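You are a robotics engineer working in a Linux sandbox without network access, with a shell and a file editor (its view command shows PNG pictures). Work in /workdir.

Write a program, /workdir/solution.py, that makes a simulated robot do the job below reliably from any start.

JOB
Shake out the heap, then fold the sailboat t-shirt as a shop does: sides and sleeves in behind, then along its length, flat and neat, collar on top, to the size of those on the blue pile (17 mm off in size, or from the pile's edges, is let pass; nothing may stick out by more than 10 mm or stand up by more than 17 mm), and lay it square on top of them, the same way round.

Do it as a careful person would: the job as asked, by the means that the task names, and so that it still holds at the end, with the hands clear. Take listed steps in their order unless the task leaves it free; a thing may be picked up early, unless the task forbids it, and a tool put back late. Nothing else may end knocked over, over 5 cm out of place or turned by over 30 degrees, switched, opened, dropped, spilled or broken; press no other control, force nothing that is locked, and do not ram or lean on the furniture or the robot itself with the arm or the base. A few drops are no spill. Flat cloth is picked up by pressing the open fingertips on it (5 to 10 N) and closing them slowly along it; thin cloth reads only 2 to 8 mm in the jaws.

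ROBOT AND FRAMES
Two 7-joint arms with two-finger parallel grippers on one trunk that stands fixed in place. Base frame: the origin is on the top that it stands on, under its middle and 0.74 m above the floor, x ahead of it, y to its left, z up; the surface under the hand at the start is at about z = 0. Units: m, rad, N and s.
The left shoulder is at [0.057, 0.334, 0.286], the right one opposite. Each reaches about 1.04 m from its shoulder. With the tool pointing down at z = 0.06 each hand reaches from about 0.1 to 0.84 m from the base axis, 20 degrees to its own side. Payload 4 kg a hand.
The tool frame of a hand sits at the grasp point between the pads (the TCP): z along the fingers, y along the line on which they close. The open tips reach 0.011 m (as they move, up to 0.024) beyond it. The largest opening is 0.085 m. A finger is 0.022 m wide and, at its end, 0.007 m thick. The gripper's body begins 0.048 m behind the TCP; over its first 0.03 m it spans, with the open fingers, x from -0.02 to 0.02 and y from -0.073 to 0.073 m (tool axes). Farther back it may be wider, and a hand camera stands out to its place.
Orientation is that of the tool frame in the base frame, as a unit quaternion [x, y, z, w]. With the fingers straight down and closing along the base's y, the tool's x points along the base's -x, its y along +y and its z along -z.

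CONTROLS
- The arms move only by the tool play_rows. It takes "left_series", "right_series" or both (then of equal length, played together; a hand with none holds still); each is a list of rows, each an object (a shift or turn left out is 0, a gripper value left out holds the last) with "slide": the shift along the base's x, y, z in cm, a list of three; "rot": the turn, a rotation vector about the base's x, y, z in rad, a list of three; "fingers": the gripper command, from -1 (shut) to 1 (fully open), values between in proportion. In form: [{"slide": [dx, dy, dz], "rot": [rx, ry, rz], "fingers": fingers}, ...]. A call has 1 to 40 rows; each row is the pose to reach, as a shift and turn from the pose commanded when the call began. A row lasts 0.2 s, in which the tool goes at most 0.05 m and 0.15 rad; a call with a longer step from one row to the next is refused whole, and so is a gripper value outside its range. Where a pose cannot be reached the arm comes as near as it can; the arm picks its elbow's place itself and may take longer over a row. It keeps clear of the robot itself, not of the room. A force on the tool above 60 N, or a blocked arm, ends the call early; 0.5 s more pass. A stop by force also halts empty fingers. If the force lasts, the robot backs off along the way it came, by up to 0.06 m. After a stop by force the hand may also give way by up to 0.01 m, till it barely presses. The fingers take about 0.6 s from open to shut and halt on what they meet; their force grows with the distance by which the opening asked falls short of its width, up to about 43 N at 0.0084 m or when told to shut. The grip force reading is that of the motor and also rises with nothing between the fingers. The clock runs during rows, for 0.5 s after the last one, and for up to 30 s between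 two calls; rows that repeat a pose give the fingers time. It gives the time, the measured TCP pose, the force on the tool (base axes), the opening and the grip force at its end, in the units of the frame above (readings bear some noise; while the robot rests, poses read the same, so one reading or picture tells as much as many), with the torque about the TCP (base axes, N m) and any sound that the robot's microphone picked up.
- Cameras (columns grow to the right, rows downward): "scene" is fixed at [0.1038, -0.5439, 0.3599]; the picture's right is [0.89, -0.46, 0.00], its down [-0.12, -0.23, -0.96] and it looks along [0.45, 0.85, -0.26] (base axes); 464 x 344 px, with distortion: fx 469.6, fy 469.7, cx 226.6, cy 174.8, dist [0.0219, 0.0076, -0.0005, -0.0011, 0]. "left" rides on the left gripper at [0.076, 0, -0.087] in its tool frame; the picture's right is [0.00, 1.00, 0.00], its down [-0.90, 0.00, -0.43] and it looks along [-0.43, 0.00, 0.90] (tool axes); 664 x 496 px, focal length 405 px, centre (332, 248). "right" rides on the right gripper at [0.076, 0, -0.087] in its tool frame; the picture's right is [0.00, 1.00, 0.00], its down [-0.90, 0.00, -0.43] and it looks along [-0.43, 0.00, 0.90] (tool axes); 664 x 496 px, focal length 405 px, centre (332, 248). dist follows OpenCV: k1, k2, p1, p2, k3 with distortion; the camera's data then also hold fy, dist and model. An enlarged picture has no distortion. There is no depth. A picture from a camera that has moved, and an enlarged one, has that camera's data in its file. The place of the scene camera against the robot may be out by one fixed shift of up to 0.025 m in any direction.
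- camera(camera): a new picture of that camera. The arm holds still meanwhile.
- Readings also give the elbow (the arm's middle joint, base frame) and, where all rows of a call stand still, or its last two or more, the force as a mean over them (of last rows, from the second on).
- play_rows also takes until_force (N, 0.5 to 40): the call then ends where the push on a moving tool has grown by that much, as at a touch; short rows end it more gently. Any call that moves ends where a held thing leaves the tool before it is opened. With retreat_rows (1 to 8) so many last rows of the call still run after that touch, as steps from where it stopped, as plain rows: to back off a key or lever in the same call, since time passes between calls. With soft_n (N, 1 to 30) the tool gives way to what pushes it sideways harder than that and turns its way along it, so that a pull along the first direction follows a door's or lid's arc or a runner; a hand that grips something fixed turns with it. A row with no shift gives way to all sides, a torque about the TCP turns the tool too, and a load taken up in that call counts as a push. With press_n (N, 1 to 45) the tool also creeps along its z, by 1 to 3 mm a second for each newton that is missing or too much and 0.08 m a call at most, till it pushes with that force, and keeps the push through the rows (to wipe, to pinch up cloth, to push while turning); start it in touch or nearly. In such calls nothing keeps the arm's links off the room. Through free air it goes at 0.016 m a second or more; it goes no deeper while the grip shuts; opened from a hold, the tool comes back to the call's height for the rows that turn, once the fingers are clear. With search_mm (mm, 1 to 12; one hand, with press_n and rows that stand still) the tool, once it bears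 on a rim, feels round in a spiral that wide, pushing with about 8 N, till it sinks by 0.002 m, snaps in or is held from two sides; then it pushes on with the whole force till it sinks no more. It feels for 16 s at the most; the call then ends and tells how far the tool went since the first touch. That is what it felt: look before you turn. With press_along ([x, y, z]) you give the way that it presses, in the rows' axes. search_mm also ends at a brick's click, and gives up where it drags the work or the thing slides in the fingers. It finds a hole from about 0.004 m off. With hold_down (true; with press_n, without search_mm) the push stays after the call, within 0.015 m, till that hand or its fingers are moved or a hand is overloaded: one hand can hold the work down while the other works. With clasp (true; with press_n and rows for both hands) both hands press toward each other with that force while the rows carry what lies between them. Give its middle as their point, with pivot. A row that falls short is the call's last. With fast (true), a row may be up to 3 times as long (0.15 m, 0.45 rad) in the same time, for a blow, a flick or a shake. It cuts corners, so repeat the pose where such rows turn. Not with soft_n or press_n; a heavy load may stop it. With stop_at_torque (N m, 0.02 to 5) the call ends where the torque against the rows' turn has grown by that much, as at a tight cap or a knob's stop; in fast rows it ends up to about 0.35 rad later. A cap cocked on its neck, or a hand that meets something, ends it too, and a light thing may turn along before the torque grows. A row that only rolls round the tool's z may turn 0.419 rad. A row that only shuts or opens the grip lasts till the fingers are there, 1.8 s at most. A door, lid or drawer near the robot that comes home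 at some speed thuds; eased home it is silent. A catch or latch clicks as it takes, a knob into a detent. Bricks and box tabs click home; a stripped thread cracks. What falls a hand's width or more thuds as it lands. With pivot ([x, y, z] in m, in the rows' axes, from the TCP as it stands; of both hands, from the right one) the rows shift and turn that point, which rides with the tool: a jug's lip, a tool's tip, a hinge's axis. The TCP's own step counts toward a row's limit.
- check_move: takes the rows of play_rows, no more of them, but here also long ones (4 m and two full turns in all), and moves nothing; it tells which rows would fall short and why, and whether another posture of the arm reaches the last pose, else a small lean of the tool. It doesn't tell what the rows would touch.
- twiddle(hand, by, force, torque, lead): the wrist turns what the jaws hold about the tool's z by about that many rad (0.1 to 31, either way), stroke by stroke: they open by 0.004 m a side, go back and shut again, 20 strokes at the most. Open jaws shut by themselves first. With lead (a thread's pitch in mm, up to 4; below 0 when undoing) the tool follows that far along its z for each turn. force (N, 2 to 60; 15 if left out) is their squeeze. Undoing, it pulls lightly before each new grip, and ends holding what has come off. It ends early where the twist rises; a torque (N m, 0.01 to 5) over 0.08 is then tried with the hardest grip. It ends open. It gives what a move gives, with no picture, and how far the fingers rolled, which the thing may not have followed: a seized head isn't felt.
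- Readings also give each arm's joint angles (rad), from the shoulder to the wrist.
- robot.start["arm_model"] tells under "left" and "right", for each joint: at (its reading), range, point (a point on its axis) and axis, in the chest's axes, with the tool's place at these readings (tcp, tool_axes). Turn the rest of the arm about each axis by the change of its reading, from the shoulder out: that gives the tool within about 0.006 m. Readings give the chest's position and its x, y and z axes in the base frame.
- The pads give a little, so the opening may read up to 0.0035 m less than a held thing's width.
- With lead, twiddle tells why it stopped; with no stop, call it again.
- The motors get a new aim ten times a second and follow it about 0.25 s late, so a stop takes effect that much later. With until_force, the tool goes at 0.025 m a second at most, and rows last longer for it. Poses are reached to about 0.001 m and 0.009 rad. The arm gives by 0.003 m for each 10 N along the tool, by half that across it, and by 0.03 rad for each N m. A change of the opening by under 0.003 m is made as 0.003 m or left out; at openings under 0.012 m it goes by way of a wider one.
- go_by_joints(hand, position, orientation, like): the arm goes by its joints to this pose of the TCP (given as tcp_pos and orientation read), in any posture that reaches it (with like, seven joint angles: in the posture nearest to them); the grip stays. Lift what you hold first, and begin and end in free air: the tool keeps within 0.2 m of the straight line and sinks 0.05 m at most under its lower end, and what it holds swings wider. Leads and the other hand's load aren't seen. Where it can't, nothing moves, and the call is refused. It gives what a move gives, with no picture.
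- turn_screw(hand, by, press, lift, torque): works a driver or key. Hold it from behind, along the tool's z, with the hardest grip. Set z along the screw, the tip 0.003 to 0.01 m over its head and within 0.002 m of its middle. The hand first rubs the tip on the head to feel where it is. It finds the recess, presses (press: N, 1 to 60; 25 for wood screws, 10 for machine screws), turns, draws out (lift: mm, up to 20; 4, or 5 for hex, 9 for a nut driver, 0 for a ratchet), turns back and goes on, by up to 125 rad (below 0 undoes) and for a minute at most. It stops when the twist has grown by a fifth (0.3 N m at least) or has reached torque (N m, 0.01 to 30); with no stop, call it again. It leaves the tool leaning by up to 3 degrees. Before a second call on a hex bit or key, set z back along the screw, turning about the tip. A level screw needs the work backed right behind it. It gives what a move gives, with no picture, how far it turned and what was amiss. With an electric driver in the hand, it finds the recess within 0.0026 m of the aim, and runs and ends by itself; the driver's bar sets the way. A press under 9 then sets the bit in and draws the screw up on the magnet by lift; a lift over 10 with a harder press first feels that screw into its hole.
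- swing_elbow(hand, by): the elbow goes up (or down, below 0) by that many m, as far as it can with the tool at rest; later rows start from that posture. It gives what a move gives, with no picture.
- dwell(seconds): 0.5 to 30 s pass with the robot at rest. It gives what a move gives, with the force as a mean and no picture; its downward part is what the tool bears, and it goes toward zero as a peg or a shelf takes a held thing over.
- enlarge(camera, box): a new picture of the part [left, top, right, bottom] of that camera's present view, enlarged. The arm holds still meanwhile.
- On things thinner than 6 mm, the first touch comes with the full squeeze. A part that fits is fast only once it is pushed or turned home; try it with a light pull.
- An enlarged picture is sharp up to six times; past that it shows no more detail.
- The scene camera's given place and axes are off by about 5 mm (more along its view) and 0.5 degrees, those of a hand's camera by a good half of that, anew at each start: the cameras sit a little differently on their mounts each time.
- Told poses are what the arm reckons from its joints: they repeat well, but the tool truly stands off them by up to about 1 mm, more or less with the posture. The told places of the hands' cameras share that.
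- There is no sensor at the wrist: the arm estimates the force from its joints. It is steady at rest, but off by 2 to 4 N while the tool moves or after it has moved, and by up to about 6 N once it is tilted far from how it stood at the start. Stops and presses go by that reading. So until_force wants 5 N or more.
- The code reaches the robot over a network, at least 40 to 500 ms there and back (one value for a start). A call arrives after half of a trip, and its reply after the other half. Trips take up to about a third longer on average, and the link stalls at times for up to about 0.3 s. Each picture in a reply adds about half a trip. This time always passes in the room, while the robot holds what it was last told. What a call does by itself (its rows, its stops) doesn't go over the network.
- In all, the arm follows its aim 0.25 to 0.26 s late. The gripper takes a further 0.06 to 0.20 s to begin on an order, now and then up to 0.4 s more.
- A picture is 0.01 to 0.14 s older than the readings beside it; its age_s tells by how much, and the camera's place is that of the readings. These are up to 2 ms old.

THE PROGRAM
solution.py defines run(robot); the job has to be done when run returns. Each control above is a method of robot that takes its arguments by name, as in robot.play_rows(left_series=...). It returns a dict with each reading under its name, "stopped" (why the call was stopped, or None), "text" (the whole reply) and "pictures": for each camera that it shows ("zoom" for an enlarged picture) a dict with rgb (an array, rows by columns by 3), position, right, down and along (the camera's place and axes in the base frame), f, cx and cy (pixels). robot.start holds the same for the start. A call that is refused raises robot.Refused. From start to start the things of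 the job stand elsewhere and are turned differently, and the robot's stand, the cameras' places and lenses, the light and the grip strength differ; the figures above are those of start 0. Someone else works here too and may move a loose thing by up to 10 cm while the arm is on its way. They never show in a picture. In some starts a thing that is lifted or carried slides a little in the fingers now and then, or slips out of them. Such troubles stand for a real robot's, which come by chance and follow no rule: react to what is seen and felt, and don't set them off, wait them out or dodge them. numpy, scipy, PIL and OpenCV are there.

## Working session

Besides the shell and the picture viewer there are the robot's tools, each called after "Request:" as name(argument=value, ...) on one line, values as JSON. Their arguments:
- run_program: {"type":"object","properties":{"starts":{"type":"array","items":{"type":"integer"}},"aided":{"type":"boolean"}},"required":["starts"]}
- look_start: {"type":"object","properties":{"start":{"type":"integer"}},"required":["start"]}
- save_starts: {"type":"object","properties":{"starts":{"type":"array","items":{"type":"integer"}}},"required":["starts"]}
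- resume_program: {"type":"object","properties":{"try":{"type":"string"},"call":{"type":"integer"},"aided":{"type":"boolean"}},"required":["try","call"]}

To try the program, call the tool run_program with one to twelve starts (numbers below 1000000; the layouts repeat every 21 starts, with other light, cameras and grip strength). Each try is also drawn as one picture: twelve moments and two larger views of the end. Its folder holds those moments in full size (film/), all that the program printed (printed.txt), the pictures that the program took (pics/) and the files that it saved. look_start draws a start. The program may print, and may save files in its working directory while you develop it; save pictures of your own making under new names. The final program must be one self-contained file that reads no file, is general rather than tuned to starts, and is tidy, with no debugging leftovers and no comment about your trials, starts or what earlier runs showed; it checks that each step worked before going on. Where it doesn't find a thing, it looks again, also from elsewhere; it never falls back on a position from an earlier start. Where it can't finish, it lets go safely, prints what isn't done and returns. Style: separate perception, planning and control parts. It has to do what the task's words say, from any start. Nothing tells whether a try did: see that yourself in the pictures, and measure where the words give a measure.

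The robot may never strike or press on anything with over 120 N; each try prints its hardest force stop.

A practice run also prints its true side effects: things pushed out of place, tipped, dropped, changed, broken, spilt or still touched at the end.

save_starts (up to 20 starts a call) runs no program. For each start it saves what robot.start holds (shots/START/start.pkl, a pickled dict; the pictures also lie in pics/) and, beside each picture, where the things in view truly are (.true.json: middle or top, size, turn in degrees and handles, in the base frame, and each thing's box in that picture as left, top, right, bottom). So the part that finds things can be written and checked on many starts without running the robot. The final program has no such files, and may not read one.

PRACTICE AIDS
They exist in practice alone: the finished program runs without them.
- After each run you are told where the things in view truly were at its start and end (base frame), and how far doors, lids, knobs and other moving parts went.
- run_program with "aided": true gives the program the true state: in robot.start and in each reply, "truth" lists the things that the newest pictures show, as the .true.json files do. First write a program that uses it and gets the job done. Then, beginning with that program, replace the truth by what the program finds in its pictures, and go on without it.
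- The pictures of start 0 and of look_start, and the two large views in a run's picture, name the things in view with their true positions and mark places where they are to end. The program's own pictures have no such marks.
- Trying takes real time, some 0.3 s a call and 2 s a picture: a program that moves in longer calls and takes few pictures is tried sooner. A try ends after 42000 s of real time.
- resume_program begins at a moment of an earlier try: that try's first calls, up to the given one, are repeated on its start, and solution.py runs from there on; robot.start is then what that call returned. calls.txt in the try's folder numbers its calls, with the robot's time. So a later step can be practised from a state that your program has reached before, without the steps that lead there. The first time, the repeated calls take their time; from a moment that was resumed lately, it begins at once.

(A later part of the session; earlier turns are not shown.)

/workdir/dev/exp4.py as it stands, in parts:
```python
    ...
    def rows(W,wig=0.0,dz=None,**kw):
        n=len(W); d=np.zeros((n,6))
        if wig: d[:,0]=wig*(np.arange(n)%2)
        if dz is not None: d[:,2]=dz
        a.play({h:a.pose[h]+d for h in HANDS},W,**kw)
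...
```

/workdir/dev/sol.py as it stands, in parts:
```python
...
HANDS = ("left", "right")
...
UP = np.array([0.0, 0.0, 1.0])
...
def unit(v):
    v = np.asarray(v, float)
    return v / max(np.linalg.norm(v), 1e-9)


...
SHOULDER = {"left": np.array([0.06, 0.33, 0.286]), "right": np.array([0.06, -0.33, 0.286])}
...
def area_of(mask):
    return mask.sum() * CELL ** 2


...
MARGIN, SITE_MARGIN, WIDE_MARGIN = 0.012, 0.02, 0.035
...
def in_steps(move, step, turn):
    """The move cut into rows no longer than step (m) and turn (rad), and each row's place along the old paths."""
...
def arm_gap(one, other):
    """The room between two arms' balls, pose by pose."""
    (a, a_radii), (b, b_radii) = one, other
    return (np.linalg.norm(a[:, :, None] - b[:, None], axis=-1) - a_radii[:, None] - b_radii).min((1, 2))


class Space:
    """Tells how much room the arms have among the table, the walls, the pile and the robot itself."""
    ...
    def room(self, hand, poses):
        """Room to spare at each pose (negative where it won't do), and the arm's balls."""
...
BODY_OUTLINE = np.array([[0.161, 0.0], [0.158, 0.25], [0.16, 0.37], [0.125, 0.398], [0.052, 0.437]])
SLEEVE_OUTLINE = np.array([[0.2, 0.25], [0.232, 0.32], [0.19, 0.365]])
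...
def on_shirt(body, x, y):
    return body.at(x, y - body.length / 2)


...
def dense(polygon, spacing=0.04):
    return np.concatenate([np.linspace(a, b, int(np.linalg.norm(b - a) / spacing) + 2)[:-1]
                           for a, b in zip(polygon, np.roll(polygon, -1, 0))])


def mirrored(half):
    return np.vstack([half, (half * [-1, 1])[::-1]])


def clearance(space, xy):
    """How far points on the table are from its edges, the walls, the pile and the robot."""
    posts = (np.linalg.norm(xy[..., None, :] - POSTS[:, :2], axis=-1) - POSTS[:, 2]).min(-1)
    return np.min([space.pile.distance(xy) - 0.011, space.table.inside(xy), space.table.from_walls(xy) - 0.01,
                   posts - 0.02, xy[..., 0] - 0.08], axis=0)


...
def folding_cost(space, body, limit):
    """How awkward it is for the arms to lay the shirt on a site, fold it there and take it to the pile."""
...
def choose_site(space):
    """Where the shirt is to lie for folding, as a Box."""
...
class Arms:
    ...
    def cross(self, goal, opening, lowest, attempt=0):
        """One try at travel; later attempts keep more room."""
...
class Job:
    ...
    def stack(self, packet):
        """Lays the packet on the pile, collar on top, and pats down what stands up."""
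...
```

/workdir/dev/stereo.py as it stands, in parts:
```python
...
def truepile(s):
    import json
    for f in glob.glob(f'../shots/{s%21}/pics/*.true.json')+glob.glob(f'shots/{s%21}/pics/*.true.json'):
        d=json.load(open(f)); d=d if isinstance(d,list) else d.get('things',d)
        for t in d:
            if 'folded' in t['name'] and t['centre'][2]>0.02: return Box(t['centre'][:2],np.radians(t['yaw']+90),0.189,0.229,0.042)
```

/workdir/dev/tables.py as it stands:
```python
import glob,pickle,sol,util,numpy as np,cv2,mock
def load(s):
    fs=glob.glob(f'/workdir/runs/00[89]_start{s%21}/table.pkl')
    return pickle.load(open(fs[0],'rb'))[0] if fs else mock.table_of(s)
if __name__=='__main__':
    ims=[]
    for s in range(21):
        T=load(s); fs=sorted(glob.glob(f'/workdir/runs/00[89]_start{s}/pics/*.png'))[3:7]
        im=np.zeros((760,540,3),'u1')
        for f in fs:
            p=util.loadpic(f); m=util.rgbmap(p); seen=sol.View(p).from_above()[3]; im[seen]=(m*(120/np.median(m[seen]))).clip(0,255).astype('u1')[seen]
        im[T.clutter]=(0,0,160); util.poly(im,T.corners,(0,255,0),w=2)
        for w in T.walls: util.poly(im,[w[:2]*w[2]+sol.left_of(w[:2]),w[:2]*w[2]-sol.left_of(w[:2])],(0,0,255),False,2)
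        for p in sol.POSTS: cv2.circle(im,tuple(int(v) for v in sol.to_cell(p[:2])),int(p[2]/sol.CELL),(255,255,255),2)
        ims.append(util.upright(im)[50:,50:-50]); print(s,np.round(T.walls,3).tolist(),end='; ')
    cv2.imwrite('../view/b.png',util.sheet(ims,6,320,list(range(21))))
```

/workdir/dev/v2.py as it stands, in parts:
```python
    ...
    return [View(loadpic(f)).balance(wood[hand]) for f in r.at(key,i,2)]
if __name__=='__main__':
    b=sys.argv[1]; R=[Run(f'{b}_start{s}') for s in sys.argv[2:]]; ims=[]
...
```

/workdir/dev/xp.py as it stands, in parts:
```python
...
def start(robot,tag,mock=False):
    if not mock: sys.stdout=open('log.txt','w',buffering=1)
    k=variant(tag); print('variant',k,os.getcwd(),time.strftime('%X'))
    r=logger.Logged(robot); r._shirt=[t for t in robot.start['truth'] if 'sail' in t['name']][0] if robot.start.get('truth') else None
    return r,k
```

```bash
cd /workdir/dev; cat > t23.py <<'E'
from sol import *
import sol,tables,util,sys,time
from stereo import truepile
def space_of(s):
    sp=Space(); sp.table=tables.load(s%21); sp.pile=truepile(s); return sp
def report(sp,b):
    log=[]; keep=sol.ranked
    def spy(*a):
        o=keep(*a); c,st,mv,_=o[0]; rows,_=in_steps(mv,0.04,0.2); P=np.stack([rows[h] for h in HANDS],1)
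        (l,lb),(r,rb)=(sp.room(h,P[:,k]) for k,h in enumerate(HANDS))
        log.append('%.0f(d%.0f %d,%d,%d l%.1f)'%(c,st.drawback,l.min()*1000,r.min()*1000,arm_gap(lb,rb).min()*1000,np.linalg.norm(P[...,4:],axis=-1).max())); return o
    sol.ranked=spy; sp.margin=SITE_MARGIN; sol.folding_cost(sp,b,1e9); sp.margin=MARGIN; sol.ranked=keep
    cb=clearance(sp,on_shirt(b,*dense(mirrored(BODY_OUTLINE)).T)).min(); cs=clearance(sp,on_shirt(b,*mirrored(SLEEVE_OUTLINE).T)).min()
    return ' '.join(map(str,[np.round(b.centre,2),round(np.degrees(b.angle)),'clear %d %d'%(cb*1000,cs*1000),*log]))
if __name__=='__main__':
  for s in map(int,sys.argv[1:]):
    sp=space_of(s); t=time.time(); b=choose_site(sp)
    print(s,report(sp,b),'pile',round(np.degrees(sp.pile.angle)),'cpu',round(time.time()-t),flush=True)
E
export OMP_NUM_THREADS=1 OPENBLAS_NUM_THREADS=1; (python t23.py 0 1 2 3 4 5 6 7 8 9 > /tmp/a.txt &  python t23.py 10 11 12 13 14 15 16 17 18 19 20 > /tmp/b.txt; wait); cat /tmp/a.txt /tmp/b.txt
```

```text
0 [ 0.4  -0.14] 90 clear 20 9 3(d2 36,31,113 l0.4) 3(d0 43,16,60 l0.5) 10(d0 -1,20,16 l0.6) 8(d0 17,24,25 l0.4) 3(d0 18,25,21 l1.1) pile -75 cpu 30
1 [ 0.32 -0.11] 100 clear 24 -5 8(d4 22,26,206 l0.4) 37(d0 35,-11,63 l0.5) 12(d0 12,3,20 l0.6) 5(d0 35,20,25 l0.3) 2(d0 22,19,23 l0.7) pile -86 cpu 33
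2 [ 0.43 -0.16] 10 clear 12 2 3(d0 41,53,28 l0.4) 2(d0 23,20,76 l0.4) 14(d0 24,2,93 l0.8) 7(d0 15,22,20 l0.6) 2(d0 22,32,29 l0.7) pile 243 cpu 24
3 [ 0.48 -0.13] 90 clear 30 19 3(d2 36,23,184 l0.4) 0(d0 42,30,139 l0.4) 6(d0 8,22,30 l0.6) 4(d0 30,34,29 l0.4) 2(d0 32,20,21 l0.7) pile -76 cpu 23
4 [ 0.39 -0.12] 100 clear 11 19 5(d2 24,26,134 l0.4) 2(d2 48,26,139 l0.4) 9(d0 21,7,34 l0.4) 7(d0 29,22,24 l0.5) 3(d0 20,20,19 l0.6) pile -79 cpu 30
5 [ 0.49 -0.13] 60 clear -51 -23 43(d2 15,-13,50 l0.9) 8(d2 23,6,74 l0.4) 68(d0 0,-45,25 l0.9) 12(d0 31,14,17 l0.4) 9(d4 16,18,22 l0.6) pile 220 cpu 54
6 [ 0.29 -0.08] 80 clear -5 -17 11(d2 11,25,33 l0.5) 8(d0 26,17,37 l0.7) 21(d0 18,12,3 l0.6) 19(d3 0,23,40 l0.5) 9(d2 16,26,18 l0.8) pile 267 cpu 47
7 [ 0.41 -0.12] 350 clear 32 12 0(d0 51,50,34 l0.4) 0(d0 41,51,45 l0.4) 6(d0 21,20,79 l0.8) 11(d3 37,13,23 l0.8) 3(d0 20,33,19 l0.7) pile 248 cpu 20
8 [ 0.44 -0.13] 350 clear 38 0 0(d0 29,54,36 l0.4) 3(d2 44,25,50 l0.4) 6(d0 18,20,79 l0.8) 9(d3 39,20,23 l0.8) 6(d2 20,22,19 l0.5) pile -89 cpu 28
9 [ 0.41 -0.13] 350 clear 22 3 0(d0 21,49,29 l0.5) 1(d0 26,50,38 l0.4) 5(d0 16,21,79 l0.8) 10(d3 23,15,23 l0.8) 7(d2 23,28,19 l1.0) pile 266 cpu 26
10 [0.28 0.09] 240 clear -18 -50 2(d2 35,31,129 l0.4) 3(d0 28,15,142 l0.4) 29(d0 19,-8,17 l0.8) 11(d0 12,39,2 l1.1) 6(d0 19,27,18 l0.7) pile 221 cpu 49
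11 [ 0.39 -0.1 ] 100 clear 21 21 4(d0 34,28,115 l0.4) 1(d0 46,19,139 l0.4) 6(d0 22,8,31 l0.4) 4(d0 38,24,26 l0.5) 4(d0 22,16,28 l0.7) pile -83 cpu 23
12 [ 0.48 -0.12] 90 clear 25 120 1(d0 44,23,81 l0.4) 0(d0 48,30,74 l0.4) 6(d0 6,18,33 l0.6) 3(d0 25,43,30 l0.4) 4(d0 33,24,23 l0.7) pile -84 cpu 31
13 [ 0.4  -0.11] 100 clear 25 17 6(d4 21,22,247 l0.4) 0(d0 47,19,139 l0.4) 8(d0 24,8,25 l0.6) 5(d0 37,23,24 l0.5) 3(d0 20,23,20 l0.5) pile -75 cpu 18
14 [ 0.38 -0.16] 100 clear -25 37 1(d0 46,19,115 l0.4) 3(d0 53,14,81 l0.4) 11(d0 -1,23,27 l0.4) 26(d0 4,22,28 l0.5) 2(d0 21,20,21 l0.5) pile -62 cpu 33
15 [ 0.4  -0.17] 350 clear 25 -36 1(d0 30,45,36 l0.4) 2(d2 49,35,45 l0.4) 5(d0 15,20,79 l0.6) 13(d0 32,7,10 l0.7) 5(d2 21,21,19 l0.7) pile -79 cpu 30
16 [ 0.32 -0.27] 70 clear -11 48 26(d0 25,-3,108 l0.4) 4(d2 38,17,135 l0.6) 14(d0 0,10,30 l0.8) 48(d0 -14,-23,8 l1.1) 4(d2 20,29,20 l0.3) pile 234 cpu 32
17 [0.42 0.14] 330 clear 36 15 1(d0 24,24,103 l0.4) 3(d2 21,24,37 l0.5) 2(d0 20,22,92 l0.6) 3(d0 23,31,25 l0.6) 2(d0 31,21,55 l0.5) pile 187 cpu 38
18 [ 0.42 -0.11] 90 clear 31 72 1(d0 41,26,81 l0.4) 1(d0 50,26,58 l0.4) 7(d0 21,14,24 l0.4) 2(d0 25,27,25 l0.4) 4(d0 30,23,23 l0.8) pile 266 cpu 35
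19 [ 0.42 -0.04] 40 clear 28 -35 3(d2 41,22,112 l0.5) 3(d2 25,19,120 l0.4) 10(d0 12,13,16 l0.8) 2(d0 0,25,21 l0.5) 15(d2 20,6,18 l1.0) pile -54 cpu 37
20 [ 0.28 -0.32] 60 clear -50 3 42(d4 29,-14,147 l0.5) 7(d2 24,14,151 l0.6) 87(d0 -79,1,-81 l0.8) 88(d0 -27,-33,4 l1.0) 3(d0 23,21,20 l0.4) pile 234 cpu 58
```

```bash
cd /workdir; ls runs/017_start290 runs/017_start290/pics | head -30 | tr '\n' ' '; echo; head -c 1500 runs/017_start290/calls.txt; echo; cat runs/017_start290/pics/$(ls runs/017_start290/pics | grep json | grep -v true | sed -n 4p) | head -c 900
```

```text
runs/017_start290: calls.txt film film.png log.txt pics printed.txt solution.py  runs/017_start290/pics: 000_left.json 000_left.png 000_right.json 000_right.png 000_scene.json 000_scene.png 012_left.json 012_left.png 013_right.json 013_right.png 019_left.json 019_left.png 020_right.json 020_right.png 025_zoom.json 025_zoom.png 030_zoom.json 030_zoom.png 041_zoom.json 041_zoom.png 
1 0.2 s check_move
2 3.8 s play_rows
3 4.1 s check_move
4 6.2 s play_rows
5 12.8 s go_by_joints
6 13.2 s check_move
7 16.6 s play_rows
8 18.1 s swing_elbow
9 18.4 s camera
10 18.9 s camera
11 19.4 s check_move
12 23.1 s play_rows
13 23.4 s check_move
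14 24.7 s play_rows
15 25.0 s camera
16 25.5 s camera
17 26.2 s check_move
18 28.4 s play_rows
19 29.8 s dwell
20 30.1 s enlarge
21 30.6 s check_move
22 32.6 s play_rows
23 33.9 s dwell
24 34.2 s enlarge
25 64.7 s check_move
26 67.8 s play_rows
27 68.2 s check_move
28 70.7 s play_rows
29 72.0 s swing_elbow
30 74.8 s swing_elbow
31 76.1 s dwell
32 76.4 s enlarge
33 76.9 s enlarge
34 83.1 s check_move
35 86.7 s play_rows
36 87.0 s check_move
37 89.3 s play_rows
38 90.9 s play_rows
39 91.2 s check_move
40 94.1 s play_rows
41 94.5 s camera
42 95.0 s camera

{"position": [0.4746, 0.1715, 0.5408], "right": [-0.0026, -1.0, -0.0027], "down": [-0.9044, 0.0013, 0.4269], "along": [-0.4269, 0.0036, -0.9043], "f": 404.7, "cx": 332.0, "cy": 248.0, "age_s": 0.026}
```

```bash
cd /workdir/dev; cat > fk.py <<'E'
import pickle,numpy as np,re,glob
from scipy.spatial.transform import Rotation as R
M=pickle.load(open('/workdir/shots/0/start.pkl','rb'))['arm_model']; CH=np.array([0,0,0.2856])
def fk(h,q):
    m=M[h]; P=np.array(m['point']+[m['tcp']],float); A=np.array(m['axis'],float); T=np.array(m['tool_axes']).T
    for k in range(7):
        r=R.from_rotvec(A[k]/np.linalg.norm(A[k])*(q[k]-m['at'][k])); P[k+1:]=P[k]+r.apply(P[k+1:]-P[k]); A[k+1:]=r.apply(A[k+1:]) if k<6 else A[k+1:]; T=r.as_matrix()@T
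    return P+CH,A,T
E
python - <<'E'
from fk import *
from sol import *
D=[]
for f in glob.glob('/workdir/runs/01[67]_start*/log.txt'):
    for l in open(f):
        if 'play_rows' not in l: continue
        for h,p,w,q,e in re.findall(r' ([lr]):(\[.*?\]) w=([\d.]+) .*?q=(\[.*?\]) e=(\[.*?\])',l):
            h='left' if h=='l' else 'right'; P,A,T=fk(h,eval(q)); s=SHOULDER[h]; n=np.cross(UP,unit((P[5]-s)*[1,1,0]))
            D.append((('fast' in l),float(w)<0.01,(np.array(eval(e))-s)@n*(1 if h=='left' else -1),np.linalg.norm((P[5]-s)[:2])))
D=np.array(D)
for name,m in(('travel',(D[:,0]>0)&(D[:,1]==0)),('holding',D[:,1]>0)): print(name,m.sum(),np.percentile(D[m,2],[1,5,25,50,75,95,99]).round(3))
print(fk('right',[0,0,0,0,0,0,0])[0].round(4))
E
```

```text
travel 1436 [-0.192 -0.123 -0.043  0.002  0.046  0.136  0.207]
holding 809 [-0.126 -0.067 -0.034  0.002  0.041  0.082  0.125]
[[ 0.06   -0.33    0.1573]
 [ 0.06   -0.3354  0.2856]
 [ 0.06   -0.3418  0.496 ]
 [ 0.06   -0.3354  0.7064]
 [ 0.06   -0.329   0.9149]
 [ 0.06   -0.3288  1.0208]
 [ 0.0601 -0.3286  1.1883]
 [ 0.0602 -0.3286  1.3303]]
```

```bash
cd /workdir; grep -h -o "stopped in row [0-9]* ([a-z ]*): [^;]*" runs/*/log.txt | sed 's/[0-9.]\+/N/g; s/left hand\|right hand/H/' | sort | uniq -c | sort -rn | head; grep -l "left the\|slip" runs/*/log.txt | tr '\n' ' '; ls runs/*/log.txt | wc -l; grep -h "!!" runs/*/log.txt | sed 's/.*!! //' | tr '/' '\n' | sed 's/[0-9.]\+/N/g; s/left\|right/H/g' | cut -c1-70 | sort | uniq -c | sort -rn | head -24
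```

```text
     13 stopped in row N (H): the held thing left the tool
      4 stopped in row N (H): the force on the tool passed its limit at N N (the readings are from after the stop)
      2 stopped in row N (H): the force on the tool passed its limit at N N (the readings are from after the stop) (hand on the other arm)
      2 stopped in row N (H): the arm was blocked (upper arm on something outside)
      2 stopped in row N (H): the arm was blocked (hand on the other arm)
      1 stopped in row N (H): the arm was blocked (arm near the other arm)
runs/010_start134/log.txt runs/010_start141/log.txt runs/010_start99/log.txt runs/015_start227/log.txt runs/015_start228/log.txt runs/016_start252/log.txt runs/016_start266/log.txt 117
   1133 H hand out of reach, approached as far as the arm can: row N
     43 H hand would fall short: row N, N, N (row N: joint N at its end (N is 
     43 H hand would fall short: row N (row N: joint N, N at its end (N is at 
     28 H hand would fall short: row N (row N: joint N at its end (N is at the
     26 H hand would fall short: row N, N (row N: joint N, N at its end (N is 
     25 H hand would fall short: row N (row N: the arm would meet the other ar
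     20 H hand would fall short: row N, N, N (row N: the arm would meet the ot
     16 H hand would fall short: row N, N, N, N (row N: joint N at its end (N 
     14 H hand would fall short: row N, N, N (row N: joint N, N at its end (N 
     12 H hand would fall short: row N, N (row N: the arm would meet the other
      9 H hand out of reach, approached as far as the arm can: row N (row N: t
      8 H hand would fall short: row N, N (row N: joint N at its end (N is at 
      7 stopped in row N (H hand): the held thing H the tool; the commanded po
      6  stops so far: N, the hardest at N N
      5 H hand would fall short: row N, N, N, N (row N: joint N, N at its end 
      5  hardest press of base, trunk or arm so far: N N 
      4 hardest press of base, trunk or arm so far: N N 
      3 the H upper arm leant on something, up to N N 
      3 H hand would fall short: row N, N, N, N, N (row N: joint N, N at its e
      3 H hand would fall short: row N, N, N, N, N (row N: joint N at its end 
      3 H hand out of reach, approached as far as the arm can: row N 
      3  stops so far: N, the hardest at N N 
      3  stopped in row N (H hand): the force on the tool passed its limit at 
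      2 the H wrist leant on something, up to N N 
```

```bash
cd /workdir; for f in runs/015_start227 runs/015_start228 runs/016_start252 runs/016_start266; do n=$(grep -n "left the tool" $f/log.txt | head -1 | cut -d: -f1); echo "$f dids=$(head -$n $f/log.txt | grep -c ^DID)"; head -$n $f/log.txt | grep ^JAWS | tail -1; sed -n ${n}p $f/log.txt | sed 's/q=[^]]*] e=[^]]*]//g' | cut -c1-300; done; ls runs | cut -c1-3 | uniq -c | tr '\n' ' '
```

```text
runs/015_start227 dids=5
JAWS [0.0029, 0.0033]
#132 play_rows n=39 {} real=95 t=234.9 l:[0.521, -0.006, 0.148] w=0.0029 g=26.6 F=[1.2, 1.5, 0.0]  r:[0.399, -0.085, 0.146] w=0.0000 g=22.2 F=[-0.9, 0.1, 1.1]  !! stopped in row 4 (right hand): the held thing left the tool; the commanded pose is now the measured one
runs/015_start228 dids=5
JAWS [0.0064, 0.0064]
#130 play_rows n=35 {} real=130 t=203.0 l:[0.503, 0.339, 0.275] w=0.0048 g=7.7 F=[-1.8, 0.0, 0.8]  r:[0.377, 0.328, 0.274] w=0.0000 g=23.9 F=[0.7, 0.2, 1.6]  !! stopped in row 21 (right hand): the held thing left the tool; the commanded pose is now the measured one
runs/016_start252 dids=4
JAWS 1.6/28 1.2/7
#112 play_rows n=24 {} real=142 t=176.1 l:[0.348, -0.233, 0.155] w=0.0016 g=27.1 F=[2.7, 1.6, 2.2]  r:[0.484, -0.225, 0.154] w=0.0000 g=0.2 F=[0.9, -0.7, 0.0]  !! stopped in row 17 (right hand): the held thing left the tool; the commanded pose is now the measured one
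runs/016_start266 dids=4
JAWS 2.4/30 2.7/6
#131 play_rows n=5 {'press_n': 7.0, 'press_along': [0, 0, -1]} real=70 t=214.2 l:[0.31, 0.017, 0.034] w=0.0333 g=13.7 F=[-0.8, -0.8, 6.1]  r:[0.447, 0.049, 0.028] w=0.0180 g=0.6 F=[0.4, 0.0, 2.4]  !! stopped in row 5 (left hand): the held thing left the tool; the commanded pose is now the measured o
      1 003       1 004       4 005      12 006      12 007      12 008       9 009      12 010      12 011       1 012       1 013      12 014      12 015      12 016      12 017 
```

```bash
cd /workdir; for s in 273 274 276 277 280 281 282 283; do echo -n "$s: "; grep -h "^HELD" runs/017_start$s/log.txt | sed 's/HELD//' | tr '\n' '|'; echo; done; n=$(grep -n "^JAWS" runs/017_start281/log.txt | sed -n 5p | cut -d: -f1); sed -n "$((n-3)),$((n+4))p" runs/017_start281/log.txt | sed 's/q=[^]]*] e=[^]]*]//g' | cut -c1-250
```

```text
273:  5.3/18 5.3/17| 2.4/26 3.2/26| 2.4/7 2.4/26| 2.7/19 3.2/10| 3.2/5 2.7/11| 2.4/25 3.6/26|
274:  6.0/4 4.8/15| 4.0/3 4.4/3| 2.9/10 2.9/24| 2.9/23 2.0/24| 2.9/24 2.3/4| 4.4/24 2.0/23|
276:  4.3/43 4.9/43| 2.9/43 2.9/43| 2.9/43 2.3/42| 2.3/43 4.3/4| 3.6/43 3.2/43| 4.9/27 6.8/8|
277:  5.2/23 5.2/16| 3.2/23 2.9/23| 3.2/8 2.9/23| 4.0/3 2.9/4| 3.2/10 2.9/4| 6.5/16 5.2/22|
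280:  4.8/25 6.0/5| 3.2/4 3.2/26| 2.7/6 5.6/3| 2.4/26 2.4/6| 2.4/7 2.4/26| 2.0/26 2.0/26|
281:  6.4/3 6.4/6| 3.2/20 3.6/20| 3.2/3 4.0/20| 2.3/16 2.3/20| 4.0/5 3.6/6| 4.8/20 4.0/20|
282:  4.8/35 4.8/32| 3.2/8 3.2/34| 2.4/35 4.0/35| 2.4/8 1.2/35| 2.4/31 2.4/13| 6.0/22 5.6/22|
283:  4.9/29 3.8/21| 2.1/10 3.2/31| 4.9/3 2.8/31| 2.4/12 2.8/31| 3.2/6 2.8/12|
#114 play_rows n=2 {} real=21 t=178.7 l:[0.638, -0.077, 0.027] w=0.0480 g=0.0 F=[1.2, 0.1, 0.6]  r:[0.602, -0.248, 0.028] w=0.0484 g=0.0 F=[-0.4, -0.8, -0.5] 
#115 play_rows n=9 {'press_n': 8.5, 'press_along': [0, 0, -1]} real=75 t=181.1 l:[0.628, -0.083, 0.026] w=0.0189 g=1.4 F=[0.5, 2.7, 9.4]  r:[0.595, -0.238, 0.026] w=0.0196 g=2.0 F=[-0.9, -4.1, 11.5] 
#116 play_rows n=2 {} real=63 t=182.7 l:[0.62, -0.087, 0.027] w=0.0044 g=4.4 F=[2.2, 0.8, 10.2]  r:[0.589, -0.232, 0.027] w=0.0044 g=6.4 F=[1.2, -3.5, 11.8] 
JAWS 4.4/4 4.4/6
#117 check_move n=25 {} real=6 t=None
#118 play_rows n=25 {} real=220 t=188.4 l:[0.202, -0.021, 0.03] w=0.0040 g=4.6 F=[0.4, 2.0, 3.4]  r:[0.175, -0.157, 0.031] w=0.0036 g=5.8 F=[0.7, -1.3, 6.6] 
HELD 4.0/5 3.6/6
#119 play_rows n=5 {} real=98 t=191.0 l:[0.208, -0.011, 0.083] w=0.0279 g=0.0 F=[0.9, 1.3, -0.3]  r:[0.17, -0.147, 0.083] w=0.0276 g=0.0 F=[0.1, -2.0, 1.0] 
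```

```bash
cd /workdir/dev; cat ed.py; cp -r ../src ../src_v3; python - <<'E'
import tables,numpy as np,sol
for s in range(21):
    T=tables.load(s); print(s,round(sol.area_of(T.clutter),3),np.round(T.walls,2).tolist(),end=' | ')
E
grep -h "^STRIP\|^PACKET" ../runs/017_*/log.txt | sed -E 's/([0-9]\.[0-9]{3})[0-9]+/\1/g; s/array//g' | cut -c1-190
```

```text
def sub(name,*pairs):
    p=f'/workdir/src/{name}.py'; s=open(p).read()
    for a,b in zip(pairs[::2],pairs[1::2]):
        assert s.count(a)==1,(name,s.count(a),a[:80]); s=s.replace(a,b)
    open(p,'w').write(s)
0 0.002 [[1.0, 0.03, 0.65]] | 1 0.0 [[1.0, 0.03, 0.55]] | 2 0.0 [[1.0, 0.0, 0.73]] | 3 0.0 [[1.0, -0.0, 0.74]] | 4 0.0 [[1.0, -0.0, 0.63]] | 5 0.0 [[0.73, -0.68, 0.65]] | 6 0.0 [[1.0, -0.01, 0.53]] | 7 0.0 [[1.0, 0.02, 0.73]] | 8 0.0 [[1.0, 0.01, 0.84]] | 9 0.0 [[1.0, -0.0, 0.74]] | 10 0.004 [[0.73, -0.69, 0.65]] | 11 0.0 [[1.0, -0.0, 0.63]] | 12 0.0 [[1.0, 0.01, 0.84]] | 13 0.0 [[1.0, -0.02, 0.64]] | 14 0.0 [[1.0, -0.01, 0.64]] | 15 0.0 [[1.0, -0.0, 0.84]] | 16 0.0 [[0.74, -0.67, 0.65]] | 17 0.047 [[0.01, -1.0, 0.55]] | 18 0.0 [[1.0, 0.01, 0.73]] | 19 0.0 [[0.7, 0.71, 0.68]] | 20 0.0 [[0.7, -0.71, 0.64]] | STRIP [-0.005 -0.002] -0.024 0.178 0.435 [([0.076, 0.08 , 0.082, 0.083, 0.083, 0.083, 0.086]), ([0.096, 0.096, 0.094, 0.091, 0.089, 0.088, 0.087])]
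PACKET [-0.001 -0.165] 0.072 0.192 0.227
STRIP [ 0.004 -0.014] 0.011 0.185 0.439 [([0.098, 0.097, 0.093, 0.091, 0.089, 0.09 , 0.092]), ([0.085, 0.087, 0.087, 0.087, 0.085, 0.086, 0.085])]
PACKET [-0.001 -0.172] 0.047 0.189 0.227
STRIP [ 0.001 -0.001] 0.015 0.181 0.443 [([0.094, 0.093, 0.093, 0.092, 0.088, 0.087, 0.087]), ([0.084, 0.087, 0.088, 0.088, 0.088, 0.087, 0.089])]
PACKET [-0.002 -0.168] 0.061 0.192 0.225
STRIP [ 0.001 -0.009] 0.019 0.185 0.443 [([0.091, 0.089, 0.089, 0.086, 0.084, 0.084, 0.087]), ([0.086, 0.089, 0.089, 0.091, 0.092, 0.092, 0.092])]
PACKET [ 0.005 -0.165] 0.099 0.226 0.227
STRIP [-0.002  0.002] -0.001 0.181 0.446 [([0.083, 0.088, 0.088, 0.087, 0.085, 0.086, 0.088]), ([0.092, 0.092, 0.089, 0.089, 0.088, 0.089, 0.091])]
PACKET [ 0.006 -0.163] -0.027 0.194 0.214
STRIP [ 0.002 -0.007] 0.004 0.178 0.440 [([0.087, 0.092, 0.09 , 0.089, 0.087, 0.088, 0.087]), ([0.086, 0.085, 0.086, 0.085, 0.084, 0.085, 0.084])]
PACKET [-0.002 -0.178] 0.004 0.183 0.233
STRIP [ 0.001 -0.005] -0.002 0.180 0.440 [([0.088, 0.089, 0.091, 0.088, 0.087, 0.087, 0.088]), ([0.089, 0.09 , 0.088, 0.087, 0.086, 0.084, 0.085])]
PACKET [ 0.    -0.175] 0.035 0.198 0.229
STRIP [ 0.006 -0.004] 0.000 0.188 0.446 [([0.092, 0.094, 0.093, 0.092, 0.092, 0.095, 0.097]), ([0.076, 0.085, 0.085, 0.085, 0.085, 0.086, 0.088])]
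STRIP [-0.003 -0.002] 0.012 0.183 0.431 [([0.086, 0.091, 0.088, 0.085, 0.082, 0.081, 0.083]), ([0.091, 0.092, 0.092, 0.093, 0.092, 0.09 , 0.088])]
PACKET [ 0.023 -0.152] -0.463 0.203 0.206
```

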